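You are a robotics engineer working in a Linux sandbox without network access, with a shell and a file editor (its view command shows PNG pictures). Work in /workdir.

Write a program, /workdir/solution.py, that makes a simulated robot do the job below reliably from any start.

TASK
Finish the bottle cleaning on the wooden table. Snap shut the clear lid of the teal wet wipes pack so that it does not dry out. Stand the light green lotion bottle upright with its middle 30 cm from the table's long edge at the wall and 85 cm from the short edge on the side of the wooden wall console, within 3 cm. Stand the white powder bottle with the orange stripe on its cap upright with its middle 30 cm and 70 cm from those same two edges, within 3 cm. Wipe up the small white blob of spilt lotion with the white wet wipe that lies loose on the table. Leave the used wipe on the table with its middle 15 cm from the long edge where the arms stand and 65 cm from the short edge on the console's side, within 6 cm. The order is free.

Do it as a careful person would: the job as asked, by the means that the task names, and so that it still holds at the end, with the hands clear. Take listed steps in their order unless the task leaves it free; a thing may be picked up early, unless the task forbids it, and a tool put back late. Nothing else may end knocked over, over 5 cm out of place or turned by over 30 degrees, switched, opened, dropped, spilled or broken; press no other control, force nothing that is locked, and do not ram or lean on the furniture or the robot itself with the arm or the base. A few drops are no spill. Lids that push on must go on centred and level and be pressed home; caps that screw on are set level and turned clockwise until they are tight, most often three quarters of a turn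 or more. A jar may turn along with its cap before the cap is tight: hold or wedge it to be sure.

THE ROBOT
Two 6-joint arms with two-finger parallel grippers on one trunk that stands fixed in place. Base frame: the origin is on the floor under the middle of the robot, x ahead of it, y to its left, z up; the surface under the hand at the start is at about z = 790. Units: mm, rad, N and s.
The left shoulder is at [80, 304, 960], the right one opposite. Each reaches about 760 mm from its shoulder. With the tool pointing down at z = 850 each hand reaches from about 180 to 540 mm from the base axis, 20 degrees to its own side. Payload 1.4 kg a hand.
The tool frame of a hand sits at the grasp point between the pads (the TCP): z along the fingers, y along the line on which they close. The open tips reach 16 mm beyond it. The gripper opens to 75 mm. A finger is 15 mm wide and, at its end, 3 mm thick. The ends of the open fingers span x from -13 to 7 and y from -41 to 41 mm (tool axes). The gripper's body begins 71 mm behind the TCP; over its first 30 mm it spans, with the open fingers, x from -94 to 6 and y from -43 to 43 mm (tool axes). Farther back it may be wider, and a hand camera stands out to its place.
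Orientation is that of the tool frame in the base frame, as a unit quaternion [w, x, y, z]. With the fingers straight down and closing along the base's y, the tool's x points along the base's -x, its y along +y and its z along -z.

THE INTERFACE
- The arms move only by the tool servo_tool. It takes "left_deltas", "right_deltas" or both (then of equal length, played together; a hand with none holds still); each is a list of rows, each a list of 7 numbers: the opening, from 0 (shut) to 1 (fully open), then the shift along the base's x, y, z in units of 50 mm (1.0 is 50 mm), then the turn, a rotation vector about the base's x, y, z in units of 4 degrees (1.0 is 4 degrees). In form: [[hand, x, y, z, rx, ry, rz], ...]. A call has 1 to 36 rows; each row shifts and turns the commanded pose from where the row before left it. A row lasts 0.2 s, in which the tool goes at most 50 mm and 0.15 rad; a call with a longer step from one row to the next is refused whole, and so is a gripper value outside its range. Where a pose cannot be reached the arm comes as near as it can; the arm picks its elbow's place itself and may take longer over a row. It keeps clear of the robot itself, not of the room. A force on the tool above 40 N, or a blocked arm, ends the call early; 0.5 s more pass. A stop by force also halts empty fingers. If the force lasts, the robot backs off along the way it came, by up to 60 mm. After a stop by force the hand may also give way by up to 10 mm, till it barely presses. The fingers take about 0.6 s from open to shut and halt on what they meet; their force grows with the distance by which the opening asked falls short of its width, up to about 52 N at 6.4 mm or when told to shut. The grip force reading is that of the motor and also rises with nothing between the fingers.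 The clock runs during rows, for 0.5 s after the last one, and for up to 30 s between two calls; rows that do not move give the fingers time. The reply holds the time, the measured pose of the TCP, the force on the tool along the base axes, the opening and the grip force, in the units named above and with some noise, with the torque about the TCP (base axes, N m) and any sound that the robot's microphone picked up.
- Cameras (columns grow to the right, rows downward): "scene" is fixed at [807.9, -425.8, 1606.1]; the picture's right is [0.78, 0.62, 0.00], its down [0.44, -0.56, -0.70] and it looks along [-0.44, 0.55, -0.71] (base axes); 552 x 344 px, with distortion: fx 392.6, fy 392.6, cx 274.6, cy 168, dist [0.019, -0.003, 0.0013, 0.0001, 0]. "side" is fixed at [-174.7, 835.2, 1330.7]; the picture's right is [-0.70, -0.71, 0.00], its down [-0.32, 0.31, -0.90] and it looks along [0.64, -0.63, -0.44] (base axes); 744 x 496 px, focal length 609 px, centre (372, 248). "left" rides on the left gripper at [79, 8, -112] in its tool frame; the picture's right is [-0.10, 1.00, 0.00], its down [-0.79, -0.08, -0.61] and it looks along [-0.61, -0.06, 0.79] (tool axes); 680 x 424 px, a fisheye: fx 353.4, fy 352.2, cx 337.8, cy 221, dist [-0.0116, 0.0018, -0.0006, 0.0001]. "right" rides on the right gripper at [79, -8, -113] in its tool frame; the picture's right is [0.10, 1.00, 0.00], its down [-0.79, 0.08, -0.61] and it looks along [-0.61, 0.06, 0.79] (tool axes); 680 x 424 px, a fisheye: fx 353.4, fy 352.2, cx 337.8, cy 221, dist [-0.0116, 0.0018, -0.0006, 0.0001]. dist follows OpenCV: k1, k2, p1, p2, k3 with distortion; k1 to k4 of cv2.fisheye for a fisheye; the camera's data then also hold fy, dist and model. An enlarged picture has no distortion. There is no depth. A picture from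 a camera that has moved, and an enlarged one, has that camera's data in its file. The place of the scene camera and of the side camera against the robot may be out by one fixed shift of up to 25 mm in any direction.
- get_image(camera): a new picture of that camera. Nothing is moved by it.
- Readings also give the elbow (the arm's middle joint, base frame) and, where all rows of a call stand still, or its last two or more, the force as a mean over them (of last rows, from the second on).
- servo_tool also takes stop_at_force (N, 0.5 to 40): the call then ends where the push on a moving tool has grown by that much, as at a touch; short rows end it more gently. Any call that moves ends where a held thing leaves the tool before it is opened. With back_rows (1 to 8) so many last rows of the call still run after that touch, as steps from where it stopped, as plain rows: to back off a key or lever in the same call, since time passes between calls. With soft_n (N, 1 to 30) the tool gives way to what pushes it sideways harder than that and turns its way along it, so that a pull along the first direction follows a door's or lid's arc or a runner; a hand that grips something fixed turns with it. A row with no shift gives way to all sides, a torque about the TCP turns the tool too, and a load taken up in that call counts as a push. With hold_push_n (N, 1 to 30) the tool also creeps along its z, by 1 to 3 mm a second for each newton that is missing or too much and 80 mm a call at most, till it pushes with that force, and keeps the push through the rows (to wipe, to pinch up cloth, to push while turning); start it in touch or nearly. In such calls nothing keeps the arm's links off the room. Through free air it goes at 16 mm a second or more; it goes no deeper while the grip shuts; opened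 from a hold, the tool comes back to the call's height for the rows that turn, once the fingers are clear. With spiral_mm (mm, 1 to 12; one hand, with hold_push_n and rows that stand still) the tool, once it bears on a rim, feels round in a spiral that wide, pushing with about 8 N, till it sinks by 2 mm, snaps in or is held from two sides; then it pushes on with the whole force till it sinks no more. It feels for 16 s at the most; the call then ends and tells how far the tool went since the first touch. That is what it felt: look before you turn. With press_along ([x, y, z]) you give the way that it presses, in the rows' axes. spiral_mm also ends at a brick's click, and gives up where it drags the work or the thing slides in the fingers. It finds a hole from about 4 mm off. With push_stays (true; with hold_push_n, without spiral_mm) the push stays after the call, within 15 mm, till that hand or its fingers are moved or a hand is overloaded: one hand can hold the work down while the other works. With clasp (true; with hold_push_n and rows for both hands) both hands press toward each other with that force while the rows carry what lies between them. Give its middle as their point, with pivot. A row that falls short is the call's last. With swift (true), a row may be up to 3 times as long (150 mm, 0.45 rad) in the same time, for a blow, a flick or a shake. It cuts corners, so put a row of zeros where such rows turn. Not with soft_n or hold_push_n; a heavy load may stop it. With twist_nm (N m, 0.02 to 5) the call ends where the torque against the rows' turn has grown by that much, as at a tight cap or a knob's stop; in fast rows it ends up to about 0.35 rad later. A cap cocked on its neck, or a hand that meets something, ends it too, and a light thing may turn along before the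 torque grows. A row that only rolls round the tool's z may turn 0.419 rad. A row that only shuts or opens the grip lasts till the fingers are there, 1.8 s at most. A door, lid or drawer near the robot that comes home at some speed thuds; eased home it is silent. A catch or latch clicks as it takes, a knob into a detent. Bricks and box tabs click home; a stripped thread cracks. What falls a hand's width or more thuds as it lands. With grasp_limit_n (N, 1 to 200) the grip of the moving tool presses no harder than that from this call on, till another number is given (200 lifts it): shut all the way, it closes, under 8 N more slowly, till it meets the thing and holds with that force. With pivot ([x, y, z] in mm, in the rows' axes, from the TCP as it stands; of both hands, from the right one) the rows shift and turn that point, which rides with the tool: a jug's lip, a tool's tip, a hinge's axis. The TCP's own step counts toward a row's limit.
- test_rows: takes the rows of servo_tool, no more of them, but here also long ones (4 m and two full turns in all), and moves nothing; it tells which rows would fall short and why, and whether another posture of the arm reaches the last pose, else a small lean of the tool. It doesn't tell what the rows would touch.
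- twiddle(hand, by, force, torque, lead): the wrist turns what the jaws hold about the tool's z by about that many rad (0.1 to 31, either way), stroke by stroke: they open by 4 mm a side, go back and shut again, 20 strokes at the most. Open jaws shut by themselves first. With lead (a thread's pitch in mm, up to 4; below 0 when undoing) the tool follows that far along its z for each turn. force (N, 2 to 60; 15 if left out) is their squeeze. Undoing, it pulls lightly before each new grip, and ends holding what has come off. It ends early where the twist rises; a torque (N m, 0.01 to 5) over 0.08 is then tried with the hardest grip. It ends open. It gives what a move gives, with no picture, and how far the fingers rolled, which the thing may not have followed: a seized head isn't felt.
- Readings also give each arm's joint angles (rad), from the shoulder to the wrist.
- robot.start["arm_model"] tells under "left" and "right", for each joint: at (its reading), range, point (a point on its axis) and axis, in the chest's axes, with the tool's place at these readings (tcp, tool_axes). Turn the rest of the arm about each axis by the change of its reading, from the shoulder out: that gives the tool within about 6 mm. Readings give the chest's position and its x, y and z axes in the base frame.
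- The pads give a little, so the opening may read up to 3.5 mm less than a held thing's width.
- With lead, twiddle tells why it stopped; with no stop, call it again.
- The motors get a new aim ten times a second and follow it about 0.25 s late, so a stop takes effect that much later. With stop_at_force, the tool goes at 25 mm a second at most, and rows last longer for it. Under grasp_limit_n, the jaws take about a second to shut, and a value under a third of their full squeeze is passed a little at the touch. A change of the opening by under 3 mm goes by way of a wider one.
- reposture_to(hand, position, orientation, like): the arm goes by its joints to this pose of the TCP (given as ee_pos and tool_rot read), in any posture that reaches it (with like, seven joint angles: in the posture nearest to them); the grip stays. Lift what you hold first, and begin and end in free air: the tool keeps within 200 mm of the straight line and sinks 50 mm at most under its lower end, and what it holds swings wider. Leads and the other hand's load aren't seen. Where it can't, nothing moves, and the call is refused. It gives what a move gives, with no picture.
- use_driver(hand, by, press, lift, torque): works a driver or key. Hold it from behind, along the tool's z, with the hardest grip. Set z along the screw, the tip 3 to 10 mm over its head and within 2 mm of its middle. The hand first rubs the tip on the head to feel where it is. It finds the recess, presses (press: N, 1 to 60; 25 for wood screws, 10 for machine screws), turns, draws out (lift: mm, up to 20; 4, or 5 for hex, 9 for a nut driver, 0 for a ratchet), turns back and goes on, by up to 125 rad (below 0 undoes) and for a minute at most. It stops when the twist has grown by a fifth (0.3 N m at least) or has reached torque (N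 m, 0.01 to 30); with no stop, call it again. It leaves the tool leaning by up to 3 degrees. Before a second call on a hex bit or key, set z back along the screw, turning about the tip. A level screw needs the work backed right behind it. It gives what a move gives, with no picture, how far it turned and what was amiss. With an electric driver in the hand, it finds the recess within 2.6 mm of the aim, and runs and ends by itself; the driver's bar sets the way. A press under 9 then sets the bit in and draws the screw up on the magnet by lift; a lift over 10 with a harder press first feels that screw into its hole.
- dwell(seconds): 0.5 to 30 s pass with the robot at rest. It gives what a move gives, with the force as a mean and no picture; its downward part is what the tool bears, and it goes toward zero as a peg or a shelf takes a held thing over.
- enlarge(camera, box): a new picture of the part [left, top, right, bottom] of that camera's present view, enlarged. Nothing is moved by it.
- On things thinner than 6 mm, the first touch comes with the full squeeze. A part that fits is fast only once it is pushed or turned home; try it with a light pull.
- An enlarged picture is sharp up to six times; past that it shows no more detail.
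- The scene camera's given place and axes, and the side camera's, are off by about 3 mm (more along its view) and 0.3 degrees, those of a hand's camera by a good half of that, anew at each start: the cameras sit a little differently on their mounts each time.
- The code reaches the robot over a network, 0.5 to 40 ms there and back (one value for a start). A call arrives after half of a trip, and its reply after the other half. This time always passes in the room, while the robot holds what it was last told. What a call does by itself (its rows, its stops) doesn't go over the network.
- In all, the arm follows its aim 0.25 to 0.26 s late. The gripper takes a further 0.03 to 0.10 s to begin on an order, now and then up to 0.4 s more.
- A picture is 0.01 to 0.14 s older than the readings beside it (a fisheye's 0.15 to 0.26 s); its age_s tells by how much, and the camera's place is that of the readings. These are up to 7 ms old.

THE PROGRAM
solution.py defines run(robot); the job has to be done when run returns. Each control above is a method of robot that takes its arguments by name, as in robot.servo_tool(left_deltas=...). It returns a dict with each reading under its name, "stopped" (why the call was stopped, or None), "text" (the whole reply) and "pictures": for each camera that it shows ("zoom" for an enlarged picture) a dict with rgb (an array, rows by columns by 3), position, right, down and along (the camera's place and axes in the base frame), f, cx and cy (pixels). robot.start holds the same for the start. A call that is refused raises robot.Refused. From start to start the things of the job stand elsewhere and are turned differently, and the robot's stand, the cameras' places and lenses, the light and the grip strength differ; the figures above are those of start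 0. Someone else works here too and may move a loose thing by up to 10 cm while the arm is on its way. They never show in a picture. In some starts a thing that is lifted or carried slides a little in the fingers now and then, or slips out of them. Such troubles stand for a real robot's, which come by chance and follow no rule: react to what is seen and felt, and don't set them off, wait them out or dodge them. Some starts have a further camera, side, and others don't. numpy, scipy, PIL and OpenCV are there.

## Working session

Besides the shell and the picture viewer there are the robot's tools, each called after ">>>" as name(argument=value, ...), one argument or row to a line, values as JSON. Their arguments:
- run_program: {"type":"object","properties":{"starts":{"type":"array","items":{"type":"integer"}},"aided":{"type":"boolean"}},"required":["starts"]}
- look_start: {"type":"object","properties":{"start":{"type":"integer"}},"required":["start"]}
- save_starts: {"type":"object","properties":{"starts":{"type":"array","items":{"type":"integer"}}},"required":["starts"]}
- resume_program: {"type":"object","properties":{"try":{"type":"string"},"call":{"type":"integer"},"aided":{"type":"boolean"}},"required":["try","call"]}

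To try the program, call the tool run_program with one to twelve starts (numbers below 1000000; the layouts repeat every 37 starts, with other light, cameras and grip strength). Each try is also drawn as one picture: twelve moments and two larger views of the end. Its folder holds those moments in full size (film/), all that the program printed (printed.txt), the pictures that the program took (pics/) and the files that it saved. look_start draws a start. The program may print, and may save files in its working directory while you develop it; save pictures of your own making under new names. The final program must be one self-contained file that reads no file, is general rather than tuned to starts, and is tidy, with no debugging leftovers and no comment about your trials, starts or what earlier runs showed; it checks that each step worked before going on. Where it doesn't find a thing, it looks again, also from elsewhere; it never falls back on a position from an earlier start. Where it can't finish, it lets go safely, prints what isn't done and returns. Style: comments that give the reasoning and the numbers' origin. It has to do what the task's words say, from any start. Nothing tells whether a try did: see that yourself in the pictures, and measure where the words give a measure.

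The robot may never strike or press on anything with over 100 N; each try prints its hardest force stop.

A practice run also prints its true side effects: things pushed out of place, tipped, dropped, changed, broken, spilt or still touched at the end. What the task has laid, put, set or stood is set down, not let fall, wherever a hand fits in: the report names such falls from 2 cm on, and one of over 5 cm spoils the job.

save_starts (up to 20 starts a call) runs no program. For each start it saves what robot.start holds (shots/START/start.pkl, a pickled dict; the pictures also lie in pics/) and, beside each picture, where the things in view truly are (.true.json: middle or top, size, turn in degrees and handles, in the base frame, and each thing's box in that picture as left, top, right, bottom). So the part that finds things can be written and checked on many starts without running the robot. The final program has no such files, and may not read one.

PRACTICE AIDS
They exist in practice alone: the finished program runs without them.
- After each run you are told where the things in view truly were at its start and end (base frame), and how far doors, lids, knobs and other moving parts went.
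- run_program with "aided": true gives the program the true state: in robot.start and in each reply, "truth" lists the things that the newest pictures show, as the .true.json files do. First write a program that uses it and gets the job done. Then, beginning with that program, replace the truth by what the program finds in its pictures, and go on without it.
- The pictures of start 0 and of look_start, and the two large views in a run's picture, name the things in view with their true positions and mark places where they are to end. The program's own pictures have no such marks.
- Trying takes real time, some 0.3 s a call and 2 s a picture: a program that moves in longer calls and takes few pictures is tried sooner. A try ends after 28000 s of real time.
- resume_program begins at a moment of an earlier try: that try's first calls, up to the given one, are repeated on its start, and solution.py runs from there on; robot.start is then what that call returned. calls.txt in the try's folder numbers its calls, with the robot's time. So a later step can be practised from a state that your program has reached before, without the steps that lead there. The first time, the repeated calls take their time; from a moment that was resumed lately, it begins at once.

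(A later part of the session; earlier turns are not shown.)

```bash
cd /workdir; ls; ls src dev runs; wc -l src/*.py
```

```text
__pycache__
build.sh
dev
pics
runs
shots
solution.py
src
start0
dev:
a1.png
a1.py
a2.png
a2.py
a3.pkl
a3.py
a4.pkl
a4.py
a5.py
a6.py
a7.py
a8.py
a9.png
a9.py
b1.py
b2.py
b3.py
b4.py
b5.py
cal0.pkl
cal1.pkl
cal2.pkl
cal24.pkl
common.py
dry.py
dry.txt
exp1.py
exp2.py
exp3.py
exp4.py
exp4b.py
exp5.py
exp6.py
head.py
kin.py
m0.png
m1.png
m2.png
m3.png
mont.py
mont2.py
o1.png
o1.py
off.py
pm.py
summ.py
summ2.py
survey0.py
t_kin.py
truthfinder.py
vis.py
wrap.py

runs:
002_start1
004_start2
005_start0
005_start111
005_start37
005_start74
006_start0
006_start148
006_start37
007_start1
007_start33
008_start1
009_start1
010_start1
011_start1
012_start1
013_start1
014_start1
015_start1
016_start1
017_start0
017_start1
017_start2
017_start24

src:
10_head.py
20_arm.py
30_vision.py
40_hand.py
45_world.py
50_rig.py
60_things.py
70_work.py
80_job.py
   63 src/10_head.py
   98 src/20_arm.py
  175 src/30_vision.py
  112 src/40_hand.py
   95 src/45_world.py
  119 src/50_rig.py
   75 src/60_things.py
   94 src/70_work.py
  235 src/80_job.py
 1066 total
```

```bash
cd /workdir; cat src/10_head.py src/20_arm.py src/30_vision.py
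```

```text
"""Finish the bottle cleaning: shut the wipes pack, stand both bottles, wipe up the lotion.

The scene camera and the arms' readings are out by up to 25 mm and 6 degrees, so the
program first calibrates them against each other on the table's wood grain.  From then on
all positions are in that one calibrated frame.  Units: mm, rad, N.
"""
import cv2
import numpy as np
from scipy.spatial.transform import Rotation

TABLE_Z = 790.0                      # the table top; all cameras are calibrated onto this plane
UP = np.array([0.0, 0.0, 1.0])
DEG = np.pi / 180


class Trouble(Exception):
    """A step did not work out."""


def rot(vector):
    return Rotation.from_rotvec(vector).as_matrix()


def rotvec(matrix):
    return Rotation.from_matrix(matrix).as_rotvec()


def turn(axis, angle):
    """Rotation matrices about base axis 0, 1 or 2, for an array of angles."""
    angle = np.asarray(angle, float)
    i, j = (axis + 1) % 3, (axis + 2) % 3
    out = np.zeros(angle.shape + (3, 3))
    out[..., axis, axis] = 1
    out[..., i, i] = out[..., j, j] = np.cos(angle)
    out[..., j, i] = np.sin(angle)
    out[..., i, j] = -np.sin(angle)
    return out


def apply(matrix, vector):
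    return (matrix @ np.asarray(vector, float)[..., None])[..., 0]


def norm(vector):
    return np.linalg.norm(vector, axis=-1)


def wrap(angle, period=2 * np.pi):
    return (angle + period / 2) % period - period / 2


def grid(*axes):
    """All combinations of the given values, one per row."""
    return np.stack(np.meshgrid(*axes, indexing="ij"), -1).reshape(-1, len(axes))


FINGERS_DOWN = np.diag([-1.0, 1.0, -1.0])


def aim(heading, pitch, lean=0.0):
    """Tool orientation: fingers along a heading, pitched below the level, then leaned about it."""
    return turn(2, heading) @ turn(0, lean) @ turn(1, np.asarray(pitch) - np.pi / 2) @ FINGERS_DOWN


# ---------------------------------------------------------------- arm geometry

JOINTS = [0, 1, 3, 4, 5, 6]          # the readings' third joint is fixed
SQUARE = np.array([0, 0, 1, 1, 1, 0]) * np.pi / 2   # upper arm up, forearm ahead, fingers down
# Give of the links under their weight, unseen by the motors (rad per N m), and the link
# masses that go with it; both fitted to hand-camera poses.
SAG = np.array([0, 0.04, 0.02, 0.35, 0.7, 0]) * DEG
MASSES = (1.4, 1.0, 0.7, 0.8)


class Arm:
    """Kinematics of one arm for whole arrays of postures, nominal and calibrated."""

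    def __init__(self, start, name):
        model = start["arm_model"][name]
        self.sign = 1 if name == "left" else -1        # the arms are mirror images
        self.limits = np.array(model["range"])[JOINTS]
        # Turn the given model to the square posture and read the link lengths off it.
        points = np.array(model["point"])[JOINTS].tolist() + [model["tcp"]]
        points, axes = np.array(points), np.array(model["axis"])[JOINTS]
        for j, angle in enumerate(SQUARE - np.array(model["at"])[JOINTS]):
            step = rot(axes[j] / norm(axes[j]) * angle)
            points[j + 1:] = (points[j + 1:] - points[j]) @ step.T + points[j]
            axes[j + 1:] = axes[j + 1:] @ step.T
        points += start["chest position"]
        wrist = np.array([points[3, 0], points[3, 1], points[4, 2]])
        self.base = np.array([points[0, 0], points[0, 1], points[1, 2]])
        self.links = np.diff([self.base, *points[1:4], wrist], axis=0) * [1, 0, 1]
        self.hand = FINGERS_DOWN @ (points[6] - wrist)
        # Calibration: joint offsets, then shift and turn of the arm's base and of its camera.
        self.error = np.zeros(18)

    def nominal(self, q):
        """TCP, tool axes, joint centres and joint axes as the robot itself reckons them."""
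        q = np.asarray(q, float)
        swing = turn(2, -self.sign * q[..., 0])
        pitches = np.cumsum(q[..., 1:4] - SQUARE[1:4], -1)
        frames = [swing] + [swing @ turn(1, pitches[..., j]) for j in range(3)]
        points = [np.broadcast_to(self.base, q.shape[:-1] + (3,))]
        for frame, link in zip(frames, self.links):
            points.append(points[-1] + frame @ link)
        tool = (frames[3] @ turn(0, self.sign * (q[..., 4] - SQUARE[4]))
                @ turn(2, self.sign * q[..., 5]) @ FINGERS_DOWN)
        axes = [-self.sign * swing[..., 2], *[swing[..., 1]] * 3,
                self.sign * frames[3][..., 0], -self.sign * tool[..., 2]]
        return (points[4] + tool @ self.hand, tool,
                np.stack(points + points[4:], -2), np.stack(axes, -2))

    def torques(self, q, force):
        """Joint torques (N m) of a force on the TCP."""
        tcp, _, points, axes = self.nominal(q)
        return (np.cross(tcp[..., None, :] - points, force) * axes).sum(-1) / 1000

    def sag(self, q):
        tcp, tool, points, axes = self.nominal(q)
        centres = (points[..., 1:3, :].mean(-2), points[..., 2:4, :].mean(-2), points[..., 4, :],
                   tcp + tool @ [-44.0, 0, -110])
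        torque = 0
        for centre, mass, carriers in zip(centres, MASSES, (2, 3, 4, 6)):
            lever = np.cross(centre[..., None, :] - points, -UP * mass * 9.81e-3)
            torque = torque + (lever * axes).sum(-1) * (np.arange(6) < carriers)
        return SAG * torque

    def forward(self, q):
        """Like nominal, but where the arm truly is at these joint readings."""
        tcp, tool, points, axes = self.nominal(q + self.error[:6] + self.sag(q))
        tilt, origin = rot(self.error[9:12]), self.base + self.error[6:9]
        return ((tcp - self.base) @ tilt.T + origin, tilt @ tool,
                (points - self.base) @ tilt.T + origin, axes @ tilt.T)

    def inverse(self, tcp, tool):
        """Joint readings that truly give a pose, elbow up; NaN where it is out of reach."""
        tilt = rot(self.error[9:12])
        tool = tilt.T @ tool
        wrist = (tcp - self.base - self.error[6:9]) @ tilt - tool @ self.hand
        heading = np.arctan2(wrist[..., 1], wrist[..., 0])
        m = turn(2, -heading) @ tool @ FINGERS_DOWN
        pitch = np.arctan2(m[..., 0, 2], m[..., 2, 2])
        reach = apply(turn(2, -heading), wrist) - self.links[0] - turn(1, pitch) @ self.links[3]
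        upper, fore, span = norm(self.links[1]), norm(self.links[2]), norm(reach)
        with np.errstate(invalid="ignore"):
            bend = np.arccos((span ** 2 - upper ** 2 - fore ** 2) / (2 * upper * fore))
        shoulder = (np.arctan2(reach[..., 0], reach[..., 2])
                    - np.arctan2(fore * np.sin(bend), upper + fore * np.cos(bend)))
        elbow = bend - np.arctan2(self.links[2, 0], self.links[2, 2])
        q = SQUARE + np.stack([-self.sign * heading, shoulder, elbow, wrap(pitch - shoulder - elbow),
                               self.sign * np.arcsin(np.clip(-m[..., 1, 2], -1, 1)),
                               self.sign * np.arctan2(m[..., 1, 0], m[..., 1, 1])], -1)
        return q - self.error[:6] - self.sag(q)

    def slack(self, q):
        """Angle left to the nearest joint stop or singularity; negative beyond it."""
        low, high = self.limits.T.copy()
        low[2] = 0.3                                   # the arm is straight at 0.24
        low[4], high[4] = low[4] + 0.06, high[4] - 0.06     # the wrist's axes line up at its stops
        return np.nan_to_num(np.minimum(q - low, high - q).min(-1), nan=-1.0)


# ---------------------------------------------------------------- pictures

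class View:
    """A picture with its camera."""

    def __init__(self, picture):
        self.rgb = picture["rgb"]
        self.place = np.array(picture["position"], float)
        self.axes = rot(rotvec(np.array([picture[k] for k in ("right", "down", "along")]).T))
        self.focal = np.array([picture["f"], picture.get("fy", picture["f"])])
        self.centre = np.array([picture["cx"], picture["cy"]])
        self.model, self.dist = picture.get("model"), picture.get("dist")

    def at(self, place, axes):
        view = object.__new__(View)
        view.__dict__.update(self.__dict__, place=place, axes=axes)
        return view

    def moved(self, change):
        return self.at(self.place + change[:3], rot(change[3:]) @ self.axes)

    def project(self, points):
        local = (np.asarray(points, float) - self.place) @ self.axes
        if self.model == "fisheye":
            radius = np.maximum(norm(local[..., :2]), 1e-9)
            angle = np.arctan2(radius, local[..., 2])
            angle = angle * np.polyval([*self.dist[::-1], 1], angle ** 2)
            flat = local[..., :2] * (angle / radius)[..., None]
        else:
            flat = local[..., :2] / np.maximum(local[..., 2:], 1e-3)
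            if self.model == "radial":      # the tangential terms are under half a pixel
                k1, k2, _, _, k3 = self.dist
                flat = flat * np.polyval([k3, k2, k1, 1], np.minimum(norm(flat) ** 2, 4))[..., None]
        return flat * self.focal + self.centre

    def shows(self, pixels, border=2):
        size = np.array(self.rgb.shape[1::-1])
        return ((pixels >= border) & (pixels <= size - 1 - border)).all(-1)


def blur(image, sigma):
    return cv2.GaussianBlur(image, (0, 0), sigma)


def sample(image, pixels):
    """Bilinear values of an image on a 2-D array of pixel positions."""
    return cv2.remap(image, np.clip(pixels, -9, 9999).astype(np.float32), None, cv2.INTER_LINEAR)


def is_wood(rgb):
    """Orange-brown by chromaticity, which the light's strength does not change."""
    red, green, blue = np.moveaxis(blur(rgb.astype(np.float32), 1.0) + 2, 2, 0)
    total, hue = red + green + blue, (green - blue) / np.maximum(red - blue, 1)
    return (red - blue > 0.2 * total) & (hue > 0.3) & (hue < 0.8) & (total > 45)


CELL = 1.5                           # mm per cell of the table map, about one enlarged pixel
PATCH = 48                           # cells along a patch of grain that is matched as a whole


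def table_flow(view, points):
    """How the table points under fixed pixels move when the camera shifts and turns."""
    ray = points - view.place
    drop = np.concatenate([np.broadcast_to(np.eye(2), (len(ray), 2, 2)),
                           -(ray[:, :2] / ray[:, 2:])[..., None]], 2)
    return np.concatenate([drop, drop @ np.cross(np.eye(3), ray[:, None]).transpose(0, 2, 1)], 2)


class GrainMap:
    """The table's wood grain seen from above; a camera's true pose is found by matching it."""

    def __init__(self, views):
        xs, ys = np.arange(100, 1150, CELL), np.arange(-800, 900, CELL)    # all that the arms face
        self.cells = grid(xs, ys, [TABLE_Z]).reshape(len(xs), len(ys), 3)
        self.grain = np.zeros(self.cells.shape[:2], np.float32)
        self.weight = np.zeros_like(self.grain)
        for view in views:
            self.add(view)

    @staticmethod
    def flatten(view, cells, coarsest):
        """Contrast-normalised grain on the cells, and where wood is seen finely enough."""
        pixels = view.project(cells)
        wood = cv2.erode(is_wood(view.rgb).astype(np.uint8), np.ones((5, 5), np.uint8))
        pixel_size = norm(cells - view.place) ** 2 / (view.place[2] - TABLE_Z) / view.focal[0]
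        seen = np.float32((sample(wood, pixels) > 0) & view.shows(pixels) & (pixel_size < coarsest))
        light = sample(blur(np.log(view.rgb[..., :2].sum(2, dtype=np.float32) + 10), 0.6), pixels)

        def mean(image, sigma):
            return blur(image * seen, sigma) / (blur(seen, sigma) + 1e-4)

        grain = mean(light, 1) - mean(light, 5)
        return seen * grain / np.sqrt(mean(grain ** 2, 8) + 0.004 ** 2), seen

    def add(self, view, coarsest=6.0):
        grain, seen = self.flatten(view, self.cells, coarsest)
        weight = blur(seen, 3) * seen
        self.grain = (self.grain * self.weight + grain * weight) / np.maximum(self.weight + weight, 1e-6)
        self.weight += weight

    def correlate(self, view, reach):
        """Patches of a view, and each one's correlation with the map over shifts of +-reach cells."""
        middle = ((view.place - self.cells[0, 0])[:2] / CELL).astype(int)
        top, left = np.maximum(middle - 330, 0)
        cells = self.cells[top:middle[0] + 330, left:middle[1] + 330]
        grain, seen = self.flatten(view, cells, 3.2)
        padded = np.pad(self.grain, reach)[top:, left:]
        points, scores = [], []
        for i, j in grid(*[np.arange(0, n - PATCH, 30) for n in seen.shape]):
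            patch, mask = grain[i:i + PATCH, j:j + PATCH], seen[i:i + PATCH, j:j + PATCH]
            window = padded[i:i + PATCH + 2 * reach, j:j + PATCH + 2 * reach]
            if mask.mean() > 0.7 and window.any():
                energy = np.maximum(cv2.matchTemplate(window ** 2, mask, cv2.TM_CCORR), 0.4 * PATCH ** 2)
                scores.append(cv2.matchTemplate(window, patch, cv2.TM_CCORR)
                              / np.sqrt(energy * (patch ** 2).sum()))
                points.append(cells[i:i + PATCH, j:j + PATCH].mean((0, 1)))
        return np.array(points), np.array(scores)

    @staticmethod
    def peaks(scores):
        """Shift, sharpness (2 x 2; low along the grain) and height of each correlation peak."""
        shifts, sharpness = [], []
        for score in scores:
            size = len(score)
            i, j = np.clip(np.unravel_index(score.argmax(), score.shape), 2, size - 3)
            s = score[i - 2:i + 3:2, j - 2:j + 3:2]
            slope = np.array([s[2, 1] - s[0, 1], s[1, 2] - s[1, 0]]) / 4
            mixed = (s[2, 2] + s[0, 0] - s[2, 0] - s[0, 2]) / 4
            bends, ways = np.linalg.eigh(-np.array([[s[2, 1] + s[0, 1] - 2 * s[1, 1], mixed],
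                                                    [mixed, s[1, 2] + s[1, 0] - 2 * s[1, 1]]]) / 4)
            curve = ways * np.maximum(bends, 1e-3) @ ways.T
            shifts.append(np.array([i, j]) - size // 2 + np.clip(np.linalg.solve(curve, slope), -2, 2))
            sharpness.append(curve)
        return np.array(shifts) * CELL, np.array(sharpness) / CELL ** 2, scores.max((1, 2))

    def locate(self, view, shift, angle):
        """Find a view that may be out by about this shift and angle.

        Returns it with its information matrix and the table points used, or None.
        """
        prior = np.diag(np.repeat([shift, angle], 3) ** -2.0)
        reach = int(min(70, (2 * shift + 900 * angle) / CELL + 6))
        points, scores = self.correlate(view, reach)
        if len(points) < 12:
            return None
        # Grain repeats, so single peaks may lie: try poses from triples and let all patches vote.
        flow = table_flow(view, points)
        shifts, _, heights = self.peaks(scores)
        triples = np.random.default_rng(0).choice(np.argsort(-heights)[:len(points) // 2 + 2], (3000, 3))
        square = np.einsum("nia,nib->nab", flow, flow) / 16
        pull = np.einsum("nia,ni->na", flow, shifts) / 16
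        guesses = np.linalg.solve(square[triples].sum(1) + prior, pull[triples].sum(1)[..., None])[..., 0]
        index = np.rint(np.einsum("nia,ga->ign", flow, guesses) / CELL).astype(int) + reach
        widened = np.array([cv2.dilate(score, np.ones((5, 5), np.uint8)) for score in scores])
        votes = np.maximum(widened[(np.arange(len(points)), *np.clip(index, 0, 2 * reach))], 0) ** 2
        view = view.moved(guesses[votes.sum(1).argmax()])
        for reach in (14, 8, 6):
            points, scores = self.correlate(view, reach)
            if len(points) < 12:
                return None
            flow = table_flow(view, points)
            shifts, sharpness, heights = self.peaks(scores)
            sharpness *= 30 * np.clip(heights - 0.35, 0, 1)[:, None, None]
            change = np.zeros(6)
            for scale in (9, 4, 2, 1, 1):
                miss = shifts - flow @ change
                misfit = np.einsum("ni,nij,nj->n", miss, sharpness, miss)
                weighted = np.einsum("n,nia,nij->naj", (1 + misfit / scale) ** -2, flow, sharpness)
                information = (weighted @ flow).sum(0) + prior
                change = np.linalg.solve(information, apply(weighted, shifts).sum(0))
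            view = view.moved(change)
        agree = (heights > 0.5) & (misfit < 2)
        return (view, information, points[agree]) if agree.sum() >= max(12, 0.4 * len(points)) else None
```

```bash
cd /workdir; cat src/40_hand.py src/45_world.py
```

```text
# ---------------------------------------------------------------- moving an arm

LAG = np.array([0.17, 0.5, 0.42, 0.32, 0.35, 0.32]) * DEG    # by which friction holds each joint back
STIFFNESS = np.array([80, 80, 80, 10, 10, 10])               # N m per rad of the joints' servos
MAX_ROWS = 36
OPEN_WIDTH = 75.0


class Hand:
    """One arm: follows paths given as joint readings, making up for friction and load."""

    def __init__(self, rig, name):
        self.rig, self.name = rig, name
        self.arm = Arm(rig.robot.start, name)
        self.opening = self.width / OPEN_WIDTH
        self.target = self.q                 # where the joints are meant to be
        self.command = self.arm.nominal(self.q)[:2]    # the pose that the robot's next row starts from
        self.way = np.zeros(6)               # the direction in which each joint last went
        self.trim = np.zeros(6)              # what settling had to add to the command
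        self.effort = np.zeros(3)            # force that the hand exerts, such as bearing a weight
        self.load = []                       # balls that cover what the hand holds, in tool axes

    @property
    def q(self):
        return np.array(self.rig.reading[self.name + "_joint angles"])[JOINTS]

    @property
    def width(self):
        return self.rig.reading[self.name + "_width"]

    def pose(self):
        return self.arm.forward(self.q)[:2]

    def bearing(self, place):
        """Heading from the arm's base to a place."""
        return np.arctan2(place[..., 1] - self.arm.base[1], place[..., 0] - self.arm.base[0])

    def line(self, tcp, tool=None, start=None):
        """Postures along a straight line to a pose."""
        tcp0, tool0 = self.arm.forward(self.target if start is None else start)[:2]
        spin = np.zeros(3) if tool is None else rotvec(tool @ tool0.T)
        part = np.linspace(0, 1, 3 + int(max(norm(tcp - tcp0) / 5, norm(spin) / 0.03)))[:, None]
        return self.arm.inverse(tcp0 + part * (tcp - tcp0), rot(part * spin) @ tool0)

    def pace(self, path, speed):
        """Cut a path into rows of 0.2 s, with a gentle start and end."""
        path = np.vstack([self.target, path])
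        parts = np.linspace(0, 1, 9)[1:, None]
        path = np.vstack([path[:1]] + [a + parts * (b - a) for a, b in zip(path, path[1:])])
        tcp, tool = self.arm.nominal(path)[:2]
        spin = norm(rotvec(tool[1:] @ tool[:-1].transpose(0, 2, 1)))
        swing = np.maximum(spin, np.abs(np.diff(path, axis=0)).max(1))
        cost = np.maximum(norm(np.diff(tcp, axis=0)), 330 * swing) / (0.2 * speed)
        done = np.concatenate([[0], np.cumsum(cost + 1e-9)])
        count = int(done[-1]) + 3
        steps = np.minimum(1, np.minimum(np.arange(1, count + 1), np.arange(count, 0, -1)) / 2.5)
        marks = np.cumsum(steps) / steps.sum() * done[-1]
        return np.stack([np.interp(marks, done, joint) for joint in path.T], 1)

    def play(self, postures, opening=None, effort=None):
        """Send one row per posture; opening and effort go evenly to their new values."""
        count = len(postures)
        openings = np.linspace(self.opening, self.opening if opening is None else opening, count + 1)[1:]
        efforts = np.linspace(self.effort, self.effort if effort is None else effort, count + 1)[1:]
        for first in range(0, count, MAX_ROWS):
            rows = []
            for k in range(first, min(first + MAX_ROWS, count)):
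                # A joint that turns round has to cross its friction band before it moves.
                self.way = np.clip(self.way + 6 * (postures[k] - self.target) / LAG, -1, 1)
                self.target, self.opening, self.effort = postures[k], openings[k], efforts[k]
                joints = (self.target + LAG * self.way + self.trim
                          + self.arm.torques(self.target, self.effort) / STIFFNESS)
                tcp, tool = self.arm.nominal(np.clip(joints, *(self.arm.limits.T + [[0.01], [-0.01]])))[:2]
                shift, spin = tcp - self.command[0], rotvec(tool @ self.command[1].T)
                part = min(1, 49 / (norm(shift) + 1e-9), 0.147 / (norm(spin) + 1e-9))   # a row's limits
                self.command = self.command[0] + part * shift, rot(part * spin) @ self.command[1]
                rows.append([float(np.clip(self.opening, 0, 1)), *(part * shift / 50).tolist(),
                             *(part * spin / (4 * DEG)).tolist()])
            reply = self.rig.robot.servo_tool(**{self.name + "_deltas": rows})
            self.rig.note(reply)
            stopped = reply["stopped"] or next((key for key in reply if "out of reach" in key), None)
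            if stopped:
                self.resume()
                raise Trouble("the %s arm stopped (%s)" % (self.name, stopped))

    def resume(self):
        """After a stop the robot goes on from where the arm stands."""
        self.target, self.command = self.q, self.arm.nominal(self.q)[:2]
        self.way, self.trim, self.effort = np.zeros(6), np.zeros(6), np.zeros(3)

    def go(self, path, speed=180, **changes):
        if self.arm.slack(np.array(path)).min() < -0.1:
            raise Trouble("the %s arm cannot reach that far" % self.name)
        self.play(self.pace(path, speed), **changes)

    def hold(self, rows=1, **changes):
        self.play(np.tile(self.target, (rows, 1)), **changes)

    def settle(self, within=1.5):
        """Nudge the joints until the TCP reads this close to where it is meant to be."""
        for _ in range(4):
            miss = self.target - self.q
            tcp = self.arm.nominal([self.q, self.target])[0]
            if norm(tcp[1] - tcp[0]) < within and np.abs(miss).max() < 0.8 * DEG:
                break
            off = np.abs(miss) > 0.08 * DEG            # above the readings' noise
            onward = off & (np.sign(miss) == self.way)
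            self.trim += np.where(onward, miss, np.sign(miss) * np.maximum(np.abs(miss) - LAG, 0))
            self.way = np.where(off, np.sign(miss), self.way)
            self.hold(2)



# ---------------------------------------------------------------- keeping clear

class Block:
    """An obstacle: a box with rounded edges."""

    def __init__(self, centre, half, axes=np.eye(3), rounding=0.0):
        self.centre, self.axes = np.array(centre, float), axes
        self.core, self.rounding = np.array(half, float) - rounding, rounding

    @classmethod
    def between(cls, low, high):
        return cls(np.add(high, low) / 2, np.subtract(high, low) / 2)

    def distance(self, points):
        gap = np.abs((points - self.centre) @ self.axes) - self.core
        return norm(np.maximum(gap, 0)) + np.minimum(gap.max(-1), 0) - self.rounding


# A finger is a wedge-shaped plate: (x, z, thickness) in tool axes, from the task's figures and
# from pictures of the hand.  The rest of the hand is given as balls (x, y, z, radius).
FINGER = [(4, 14, 3), (-8, 14, 3), (3, 0, 6), (-10, 0, 6), (-21, 0, 6), (1, -18, 10), (-17, -18, 10),
          (-34, -18, 10), (-2, -36, 17), (-26, -36, 17), (-50, -36, 17), (-6, -55, 24), (-34, -55, 24),
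          (-62, -55, 24), (-20, -72, 27), (-84, -66, 27)]
PALM = [(x, y, -78, 14) for x in (-8, -33, -59, -84) for y in (-29, 0, 29)]
MOTOR = [(-44, 0, z, 30) for z in (-105, -135, -165, -195)]
CAMERA = [(20, 0, -125, 9), (50, 0, -125, 9), (88, 0, -123, 25)]


def arm_balls(arm, q, width, load=()):
    """Centres and radii of balls that cover an arm; load adds a held thing's, in tool axes."""
    tcp, tool, points, axes = arm.forward(q)
    fingers = [(x, side * (width + thick) / 2, z, thick / 2) for x, z, thick in FINGER for side in (-1, 1)]
    hand = np.array([*fingers, *PALM, *MOTOR, *CAMERA, *load], float)
    elbow, knuckle, wrist = (points[..., j, None, :] for j in (2, 3, 4))
    along = np.linspace(0, 1, 5)[:, None]
    links = [elbow + along * (knuckle - elbow),                           # forearm
             wrist + along[::2] * 58 * arm.sign * axes[..., 4, None, :]]    # wrist motor
    centres = np.concatenate([tcp[..., None, :] + hand[:, :3] @ np.swapaxes(tool, -1, -2), *links], -2)
    return centres, np.concatenate([hand[:, 3], np.full(5, 45), np.full(3, 36)])


def clearance(arm, q, obstacles, width=OPEN_WIDTH, load=(), touched=()):
    """Free space (mm) around an arm in each posture; negative where it cannot take the posture.

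    The fingers may meet those obstacles that are listed as touched.
    """
    out = np.full(q.shape[:-1], -99.0)
    valid = np.flatnonzero(arm.slack(q) > 0)
    for part in np.array_split(valid, len(valid) // 2000 + 1):
        centres, radii = arm_balls(arm, q.reshape(-1, 6)[part], width, load)
        out.flat[part] = np.min([(obstacle.distance(centres) - radii)[:, 2 * len(FINGER) * (obstacle in touched):]
                                 .min(-1) for obstacle in obstacles], 0)
    return out


def route(start, goal, room, scale, margin):
    """Corners of a short way between two states that keeps a margin of room(states); or None.

    scale turns each coordinate into mm at the hand.  Near ends that lie in a tight place the
    margin is only as wide as that place allows.
    """
    def length(a, b):
        return norm((b - a) * scale)

    def free(states):
        need = np.minimum(ends[0] + 0.2 * length(start, states), ends[1] + 0.2 * length(goal, states))
        return room(states) > np.minimum(need - 3, margin)

    def joined(a, b):
        a, b = np.broadcast_arrays(a, b)
        good = np.ones(len(a), bool)
        for step in (60, 12):                # most legs fail the coarse test already
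            if good.any():
                part = np.linspace(0, 1, 3 + int(length(a, b)[good].max() / step))[:, None, None]
                good[good] = free(a[good] + part * (b - a)[good]).all(0)
        return good

    ends = room(np.array([start, goal]))
    if joined(start[None], goal[None])[0]:
        return [start, goal]
    random = np.random.default_rng(0)
    vias = (start + np.clip(random.uniform(-0.3, 1.3, (1500, 1)), 0, 1) * (goal - start)
            + random.normal(size=(1500, len(start))) * random.uniform(15, 150, (1500, 1)) / scale)
    vias = vias[free(vias)][:250]
    first, last = joined(start, vias), joined(vias, goal)
    if (first & last).any():
        return [start, min(vias[first & last], key=lambda via: length(start, via) + length(via, goal)), goal]
    pairs = grid(np.flatnonzero(first), np.flatnonzero(last))
    a, b = vias[random.permutation(pairs)[:400].T]
    legs = [(p, q) for p, q, good in zip(a, b, joined(a, b)) if good]
    if not legs:
        return None
    return [start, *min(legs, key=lambda leg: length(start, leg[0]) + length(*leg) + length(leg[1], goal)), goal]
```

```bash
cd /workdir; cat src/50_rig.py src/60_things.py src/70_work.py
```

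```text
# ---------------------------------------------------------------- cameras and calibration

# Expected size of the errors: the scene camera's shift and turn (from the task), then per
# arm its joint offsets, its base's shift and turn and its camera's shift and turn.
SCENE_SPREAD = np.repeat([15, 0.3 * DEG], 3)
ARM_SPREAD = np.concatenate([np.array([1, 0.8, 0.8, 3, 2, 2.5]) * DEG, [4, 4, 3],
                             np.array([0.4, 1.2, 0.3]) * DEG, np.repeat([2, 0.2 * DEG], 3)])
VIEW_NOISE = np.diag(np.repeat([1.0, 0.13 * DEG], 3) ** 2)     # play in the joints


class Rig:
    """The robot's two hands and its cameras, calibrated into one frame."""

    def __init__(self, robot):
        self.robot, self.reading, self.clicks = robot, robot.start, 0
        self.hands = {name: Hand(self, name) for name in ("left", "right")}
        self.scene_error = np.zeros(6)
        self.sightings = []                  # hand pictures whose true pose the grain map gave
        self.map = None

    def note(self, reply):
        self.reading = reply
        self.clicks += any(line.startswith("heard") and "click" in line for line in reply["text"].splitlines())

    def scene(self, box=None):
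        """The scene camera's picture, or an enlarged part of it."""
        if box is None:
            picture = self.robot.get_image(camera="scene")["pictures"]["scene"]
        else:
            picture = self.robot.enlarge(camera="scene", box=[int(v) for v in box])["pictures"]["zoom"]
        return View(picture).moved(self.scene_error)

    def scene_at(self, centre, radius):
        """An enlarged scene picture of a place; None if the camera does not show it."""
        whole = View(self.robot.start["pictures"]["scene"]).moved(self.scene_error)
        size = np.array(whole.rgb.shape[1::-1])
        middle, half = whole.project(centre), radius * whole.focal[0] / norm(centre - whole.place)
        low, high = np.maximum(middle - half, 0), np.minimum(middle + half, size)
        return self.scene([*low, *high]) if (high - low).min() > half / 2 else None

    def true_view(self, hand, q, given):
        """A hand picture with its camera put where the arm's calibration says it is."""
        read_tcp, read_tool = hand.arm.nominal(q)[:2]
        tcp, tool = hand.arm.forward(q)[:2]
        mount = hand.arm.error[12:]
        return given.at(tcp + tool @ ((given.place - read_tcp) @ read_tool + mount[:3]),
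                        tool @ rot(mount[3:]) @ read_tool.T @ given.axes)

    def snap(self, hand):
        hand.hold()                          # a picture is up to 0.26 s old: let the arm come to rest
        return View(self.robot.get_image(camera=hand.name)["pictures"][hand.name])

    def look(self, hand):
        """A calibrated hand picture; where it shows enough wood it also refines the calibration."""
        given = self.snap(hand)
        if self.sight(hand, hand.q, given, 4, 0.6 * DEG):
            self.fit()
        return self.true_view(hand, hand.q, given)

    def sight(self, hand, q, given, shift, angle, scene=None):
        found = self.map.locate(self.true_view(hand, q, given), shift, angle)
        if found is None:
            return False
        view, information, points = found
        # An error of the scene camera warps the map and so moves the pose found in it.
        coupling = np.zeros((6, 6)) if scene is None else -np.linalg.lstsq(
            table_flow(view, points).reshape(-1, 6), table_flow(scene, points).reshape(-1, 6), rcond=None)[0]
        whiten = np.linalg.cholesky(np.linalg.inv(np.linalg.inv(information) + VIEW_NOISE)).T
        self.sightings.append((hand, q, given, view, coupling, whiten))
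        return True

    def fit(self):
        """Fit both arms' errors, and a correction of the scene camera, to all sightings."""
        arms = [hand.arm for hand in self.hands.values()]
        spread = np.concatenate([SCENE_SPREAD, ARM_SPREAD, ARM_SPREAD])
        offset = np.concatenate([self.scene_error / SCENE_SPREAD, np.zeros(36)])

        def misses(x, sightings):
            scene, arms[0].error, arms[1].error = np.split(x * spread, [6, 24])
            out = []
            for hand, q, given, found, coupling, whiten in sightings:
                view = self.true_view(hand, q, given)
                miss = np.concatenate([found.place - view.place, rotvec(found.axes @ view.axes.T)])
                out.append(whiten @ (miss - coupling @ scene))
            return np.array(out)

        x = np.concatenate([np.zeros(6), arms[0].error, arms[1].error]) / spread
        miss = misses(x, self.sightings)
        slope = np.stack([misses(x + 0.01 * unit, self.sightings) - miss for unit in np.eye(42)], -1) / 0.01
        weight = np.ones(len(miss))
        for _ in range(6):                   # reweighting drops a picture that was matched wrongly
            normal = np.einsum("n,nia,nib->ab", weight, slope, slope) + np.eye(42)
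            step = -np.linalg.solve(normal, np.einsum("n,nia,ni->a", weight, slope, miss) + x + offset)
            weight = 1 / (1 + ((miss + slope @ step) ** 2).sum(1) / 20)
        misses(x + step, [])
        return step[:6] * SCENE_SPREAD

    def calibrate(self, tiles, shots):
        """Calibrate from enlarged scene pictures and (hand, joints, picture) triples."""
        for shift, angle in ((15, 3.5 * DEG), (5, 1 * DEG)):
            views = [tile.moved(self.scene_error) for tile in tiles]
            self.map, self.sightings = GrainMap(views), []
            for shot in shots:
                self.sight(*shot, shift, angle, views[0])
            for hand in self.hands.values():
                if sum(sighting[0] is hand for sighting in self.sightings) < 3:
                    return False
            self.fit()
            self.scene_error = self.scene_error + self.fit()
        # From here on the scene camera is taken as known, and the hands' pictures widen the map.
        self.map, self.sightings = GrainMap([tile.moved(self.scene_error) for tile in tiles]), []
        for shot in shots:
            self.sight(*shot, 3, 0.5 * DEG)
        for sighting in self.sightings:
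            self.map.add(sighting[3], 2.5)
        self.fit()
        return True



# ---------------------------------------------------------------- the things

HINGE = np.array([0, -31.3, 46])     # the lid's hinge in the pack's axes; it runs along the pack


class Thing:
    """Something on the table: its spot, the heading of its long side, and the room it takes."""

    size, rounding = (0, 0, 0), 0

    def __init__(self, name):
        self.name, self.spot, self.blocks = name, None, []

    def put(self, x, y, yaw):
        self.spot, self.yaw, self.axes = np.array([x, y], float), yaw, turn(2, yaw)
        half = np.array(self.size) / 2
        self.blocks = [Block(self.to_base(UP * half), half, self.axes, self.rounding)]

    def to_base(self, points):
        return points @ self.axes.T + [*self.spot, TABLE_Z]


class Pack(Thing):
    size, rounding = (292, 140, 48), 10
    lid, shut = np.pi, False

    def put(self, x, y, yaw):
        super().put(x, y, yaw)
        tilt = turn(0, self.lid)
        self.blocks.append(Block(self.to_base(HINGE + tilt @ [0, 36, 0]), [56, 36, 3], self.axes @ tilt))


class Wipe(Thing):
    size = (125, 90, 28)


class Spill(Thing):
    size = (40, 40, 10)
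    gone = False


class Bottle(Thing):
    """A flat bottle.  It is as wide as the fingers open, so they close across its thin side."""

    rounding = 12

    def __init__(self, name, size, grip_height, grip_width, weight):
        super().__init__(name)
        self.size, self.grip_height, self.grip_width, self.weight = size, grip_height, grip_width, weight
        self.goal = None

    @property
    def placed(self):
        return norm(self.spot - self.goal) < 15          # half of what the task allows

    def half_width(self, skew):
        """Half of what the fingers must span when skewed to the wide side; the section is a cubic oval."""
        return (np.abs(self.grip_width / 2 * np.sin(skew)) ** 1.5
                + np.abs(self.size[1] / 2 * np.cos(skew)) ** 1.5) ** (1 / 1.5)

    def grip_pose(self, spot, heading, pitch, skew):
        """Tool pose of a grip: as deep as the palm allows, and past the middle only for a skewed one."""
        spot, tool, slant = np.asarray(spot, float), aim(heading, pitch), np.abs(np.sin(skew))
        shoulder = self.size[0] / 2 * np.abs(np.cos(pitch)) + (self.size[2] - self.grip_height) * np.sin(pitch)
        depth = np.minimum(58 - shoulder + 8 * slant, 20 * slant)    # the palm lies 65 mm behind the TCP
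        middle = np.concatenate([spot, 0 * spot[..., :1] + TABLE_Z + self.grip_height], -1)
        return middle + np.asarray(depth)[..., None] * tool[..., 2], tool

    def balls(self, pitch, skew):
        """Balls that cover the gripped bottle, in tool axes."""
        tcp, tool = self.grip_pose([0, 0], skew, pitch, skew)
        centres = grid([-16, 16], [0], TABLE_Z + np.linspace(22, self.size[2] - 20, 6))
        return [(*centre, 23) for centre in (centres - tcp) @ tool]


# ---------------------------------------------------------------- the workplace

PARK = np.array([-0.5, -0.5, 1.9, 1.0, 1.57, 0])    # drawn back and swung outward, off the table
TIP = np.array([-2.0, 0, 16])                       # the middle of the fingertips, in tool axes
LEVERS = np.array([450, 450, 400, 220, 170, 100])   # mm that the hand moves per rad of each joint
# The robot's stand: the slab, its pole and the arms' feet, measured in the scene pictures.
STAND = [Block.between([-120, -440, 700], [145, 440, 895]), Block.between([-70, -50, 880], [30, 50, 1700]),
         Block([60, 300, 930], [65, 65, 85]), Block([60, -300, 930], [65, 65, 85])]
# The hands' first pictures, all from above the tallest things: distance from the arm's base,
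# bearing toward the other arm, the fingers' heading against that bearing, pitch, height.
# The postures differ in every joint, so that calibration can tell the joints' errors apart.
SURVEY = [(300, -35, 0, 70, 1040), (250, 0, 0, 80, 1040), (380, -5, 60, 60, 1050), (560, 10, 10, 50, 1040),
          (430, 30, -60, 55, 1060), (300, 45, 0, 55, 1130), (460, 45, 30, 60, 1040), (300, 55, -70, 65, 1040)]


def risk(room, slack):
    """How delicate a posture is: it grows as the free space and the joints' slack shrink.

    The hands are good to about 3 mm and 1 degree; four to five times that counts as 1.
    """
    return np.where(room > 2, (12 / np.maximum(room, 2)) ** 2 + (5 * DEG / np.maximum(slack, 1e-3)) ** 2, np.inf)


class Workplace:
    """The rig, what it knows of the table, and moves that keep clear of it all."""

    def __init__(self, robot):
        self.rig = Rig(robot)
        self.hands = list(self.rig.hands.values())
        self.top = Block.between([150, -2000, 0], [2000, 2000, TABLE_Z])
        self.fixtures = [Block.between([230, -2000, 0], [2000, 2000, TABLE_Z + 200])]   # until it has looked
        self.things = []

    def obstacles(self, hand, but=None):
        other = next(other for other in self.hands if other is not hand)
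        centres, radii = arm_balls(other.arm, other.q, other.width, other.load)
        return [self.top, *STAND, *self.fixtures,
                Block.between((centres - radii[:, None]).min(0), (centres + radii[:, None]).max(0)),
                *(block for thing in self.things if thing is not but for block in thing.blocks)]

    def risks(self, hand, tcps, tools, but=None, **options):
        """Risk of the worst pose along the first axis of an array of poses."""
        q = hand.arm.inverse(tcps, tools)
        room = clearance(hand.arm, q, self.obstacles(hand, but), **options)
        return risk(room.min(0), hand.arm.slack(q).min(0))

    def way(self, hand, goal):
        """Legs of a free way to a posture, or None."""
        obstacles = self.obstacles(hand)
        return route(hand.target, goal, lambda q: clearance(hand.arm, q, obstacles, load=hand.load), LEVERS, 30)

    def travel(self, hand, goal, opening=None):
        for other in self.hands:             # only one arm is over the table at a time
            if other is not hand and (other.target != PARK).any() and (goal != PARK).any():
                self.travel(other, PARK)
        corners = self.way(hand, goal)
        if corners is None:
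            raise Trouble("the %s arm finds no free way" % hand.name)
        for corner in corners[1:]:
            hand.go([corner], opening=opening)

    def survey_postures(self, hand, change=0.0):
        radius, bearing, heading, pitch, height = np.array(SURVEY, float).T
        bearing = -hand.arm.sign * (bearing + change) * DEG
        tcp = np.stack([radius * np.cos(bearing), radius * np.sin(bearing), height], -1)
        return hand.arm.inverse(tcp + hand.arm.base * [1, 1, 0],
                                aim(bearing - hand.arm.sign * heading * DEG, pitch * DEG))

    def tiles(self):
        """The whole scene picture in nine enlarged parts."""
        width, height = np.array(self.rig.robot.start["pictures"]["scene"]["rgb"].shape[1::-1]) // 3
        return [self.rig.scene([u * width, v * height, (u + 1) * width, (v + 1) * height])
                for u in range(3) for v in range(3)]

    def calibrate(self):
        """Raise and park the arms, calibrate, and return all views taken for it."""
        for hand in self.hands:
            tcp, tool = hand.pose()
            hand.go(hand.line(tcp + UP * max(0, 1030 - tcp[2]), rot([0, -15 * DEG, 0]) @ tool))
            hand.go([PARK])
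        tiles, shots = self.tiles(), []
        for change in (0, 12):               # a second round looks from elsewhere
            for hand in self.hands:
                for q in self.survey_postures(hand, change):
                    hand.go([q])
                    picture = self.rig.snap(hand)
                    shots.append((hand, hand.q, picture))
                hand.go([PARK])
            if self.rig.calibrate(tiles, shots):
                return ([tile.moved(self.rig.scene_error) for tile in tiles]
                        + [self.rig.true_view(*shot) for shot in shots])
        raise Trouble("the cameras see too little of the table to calibrate")
```

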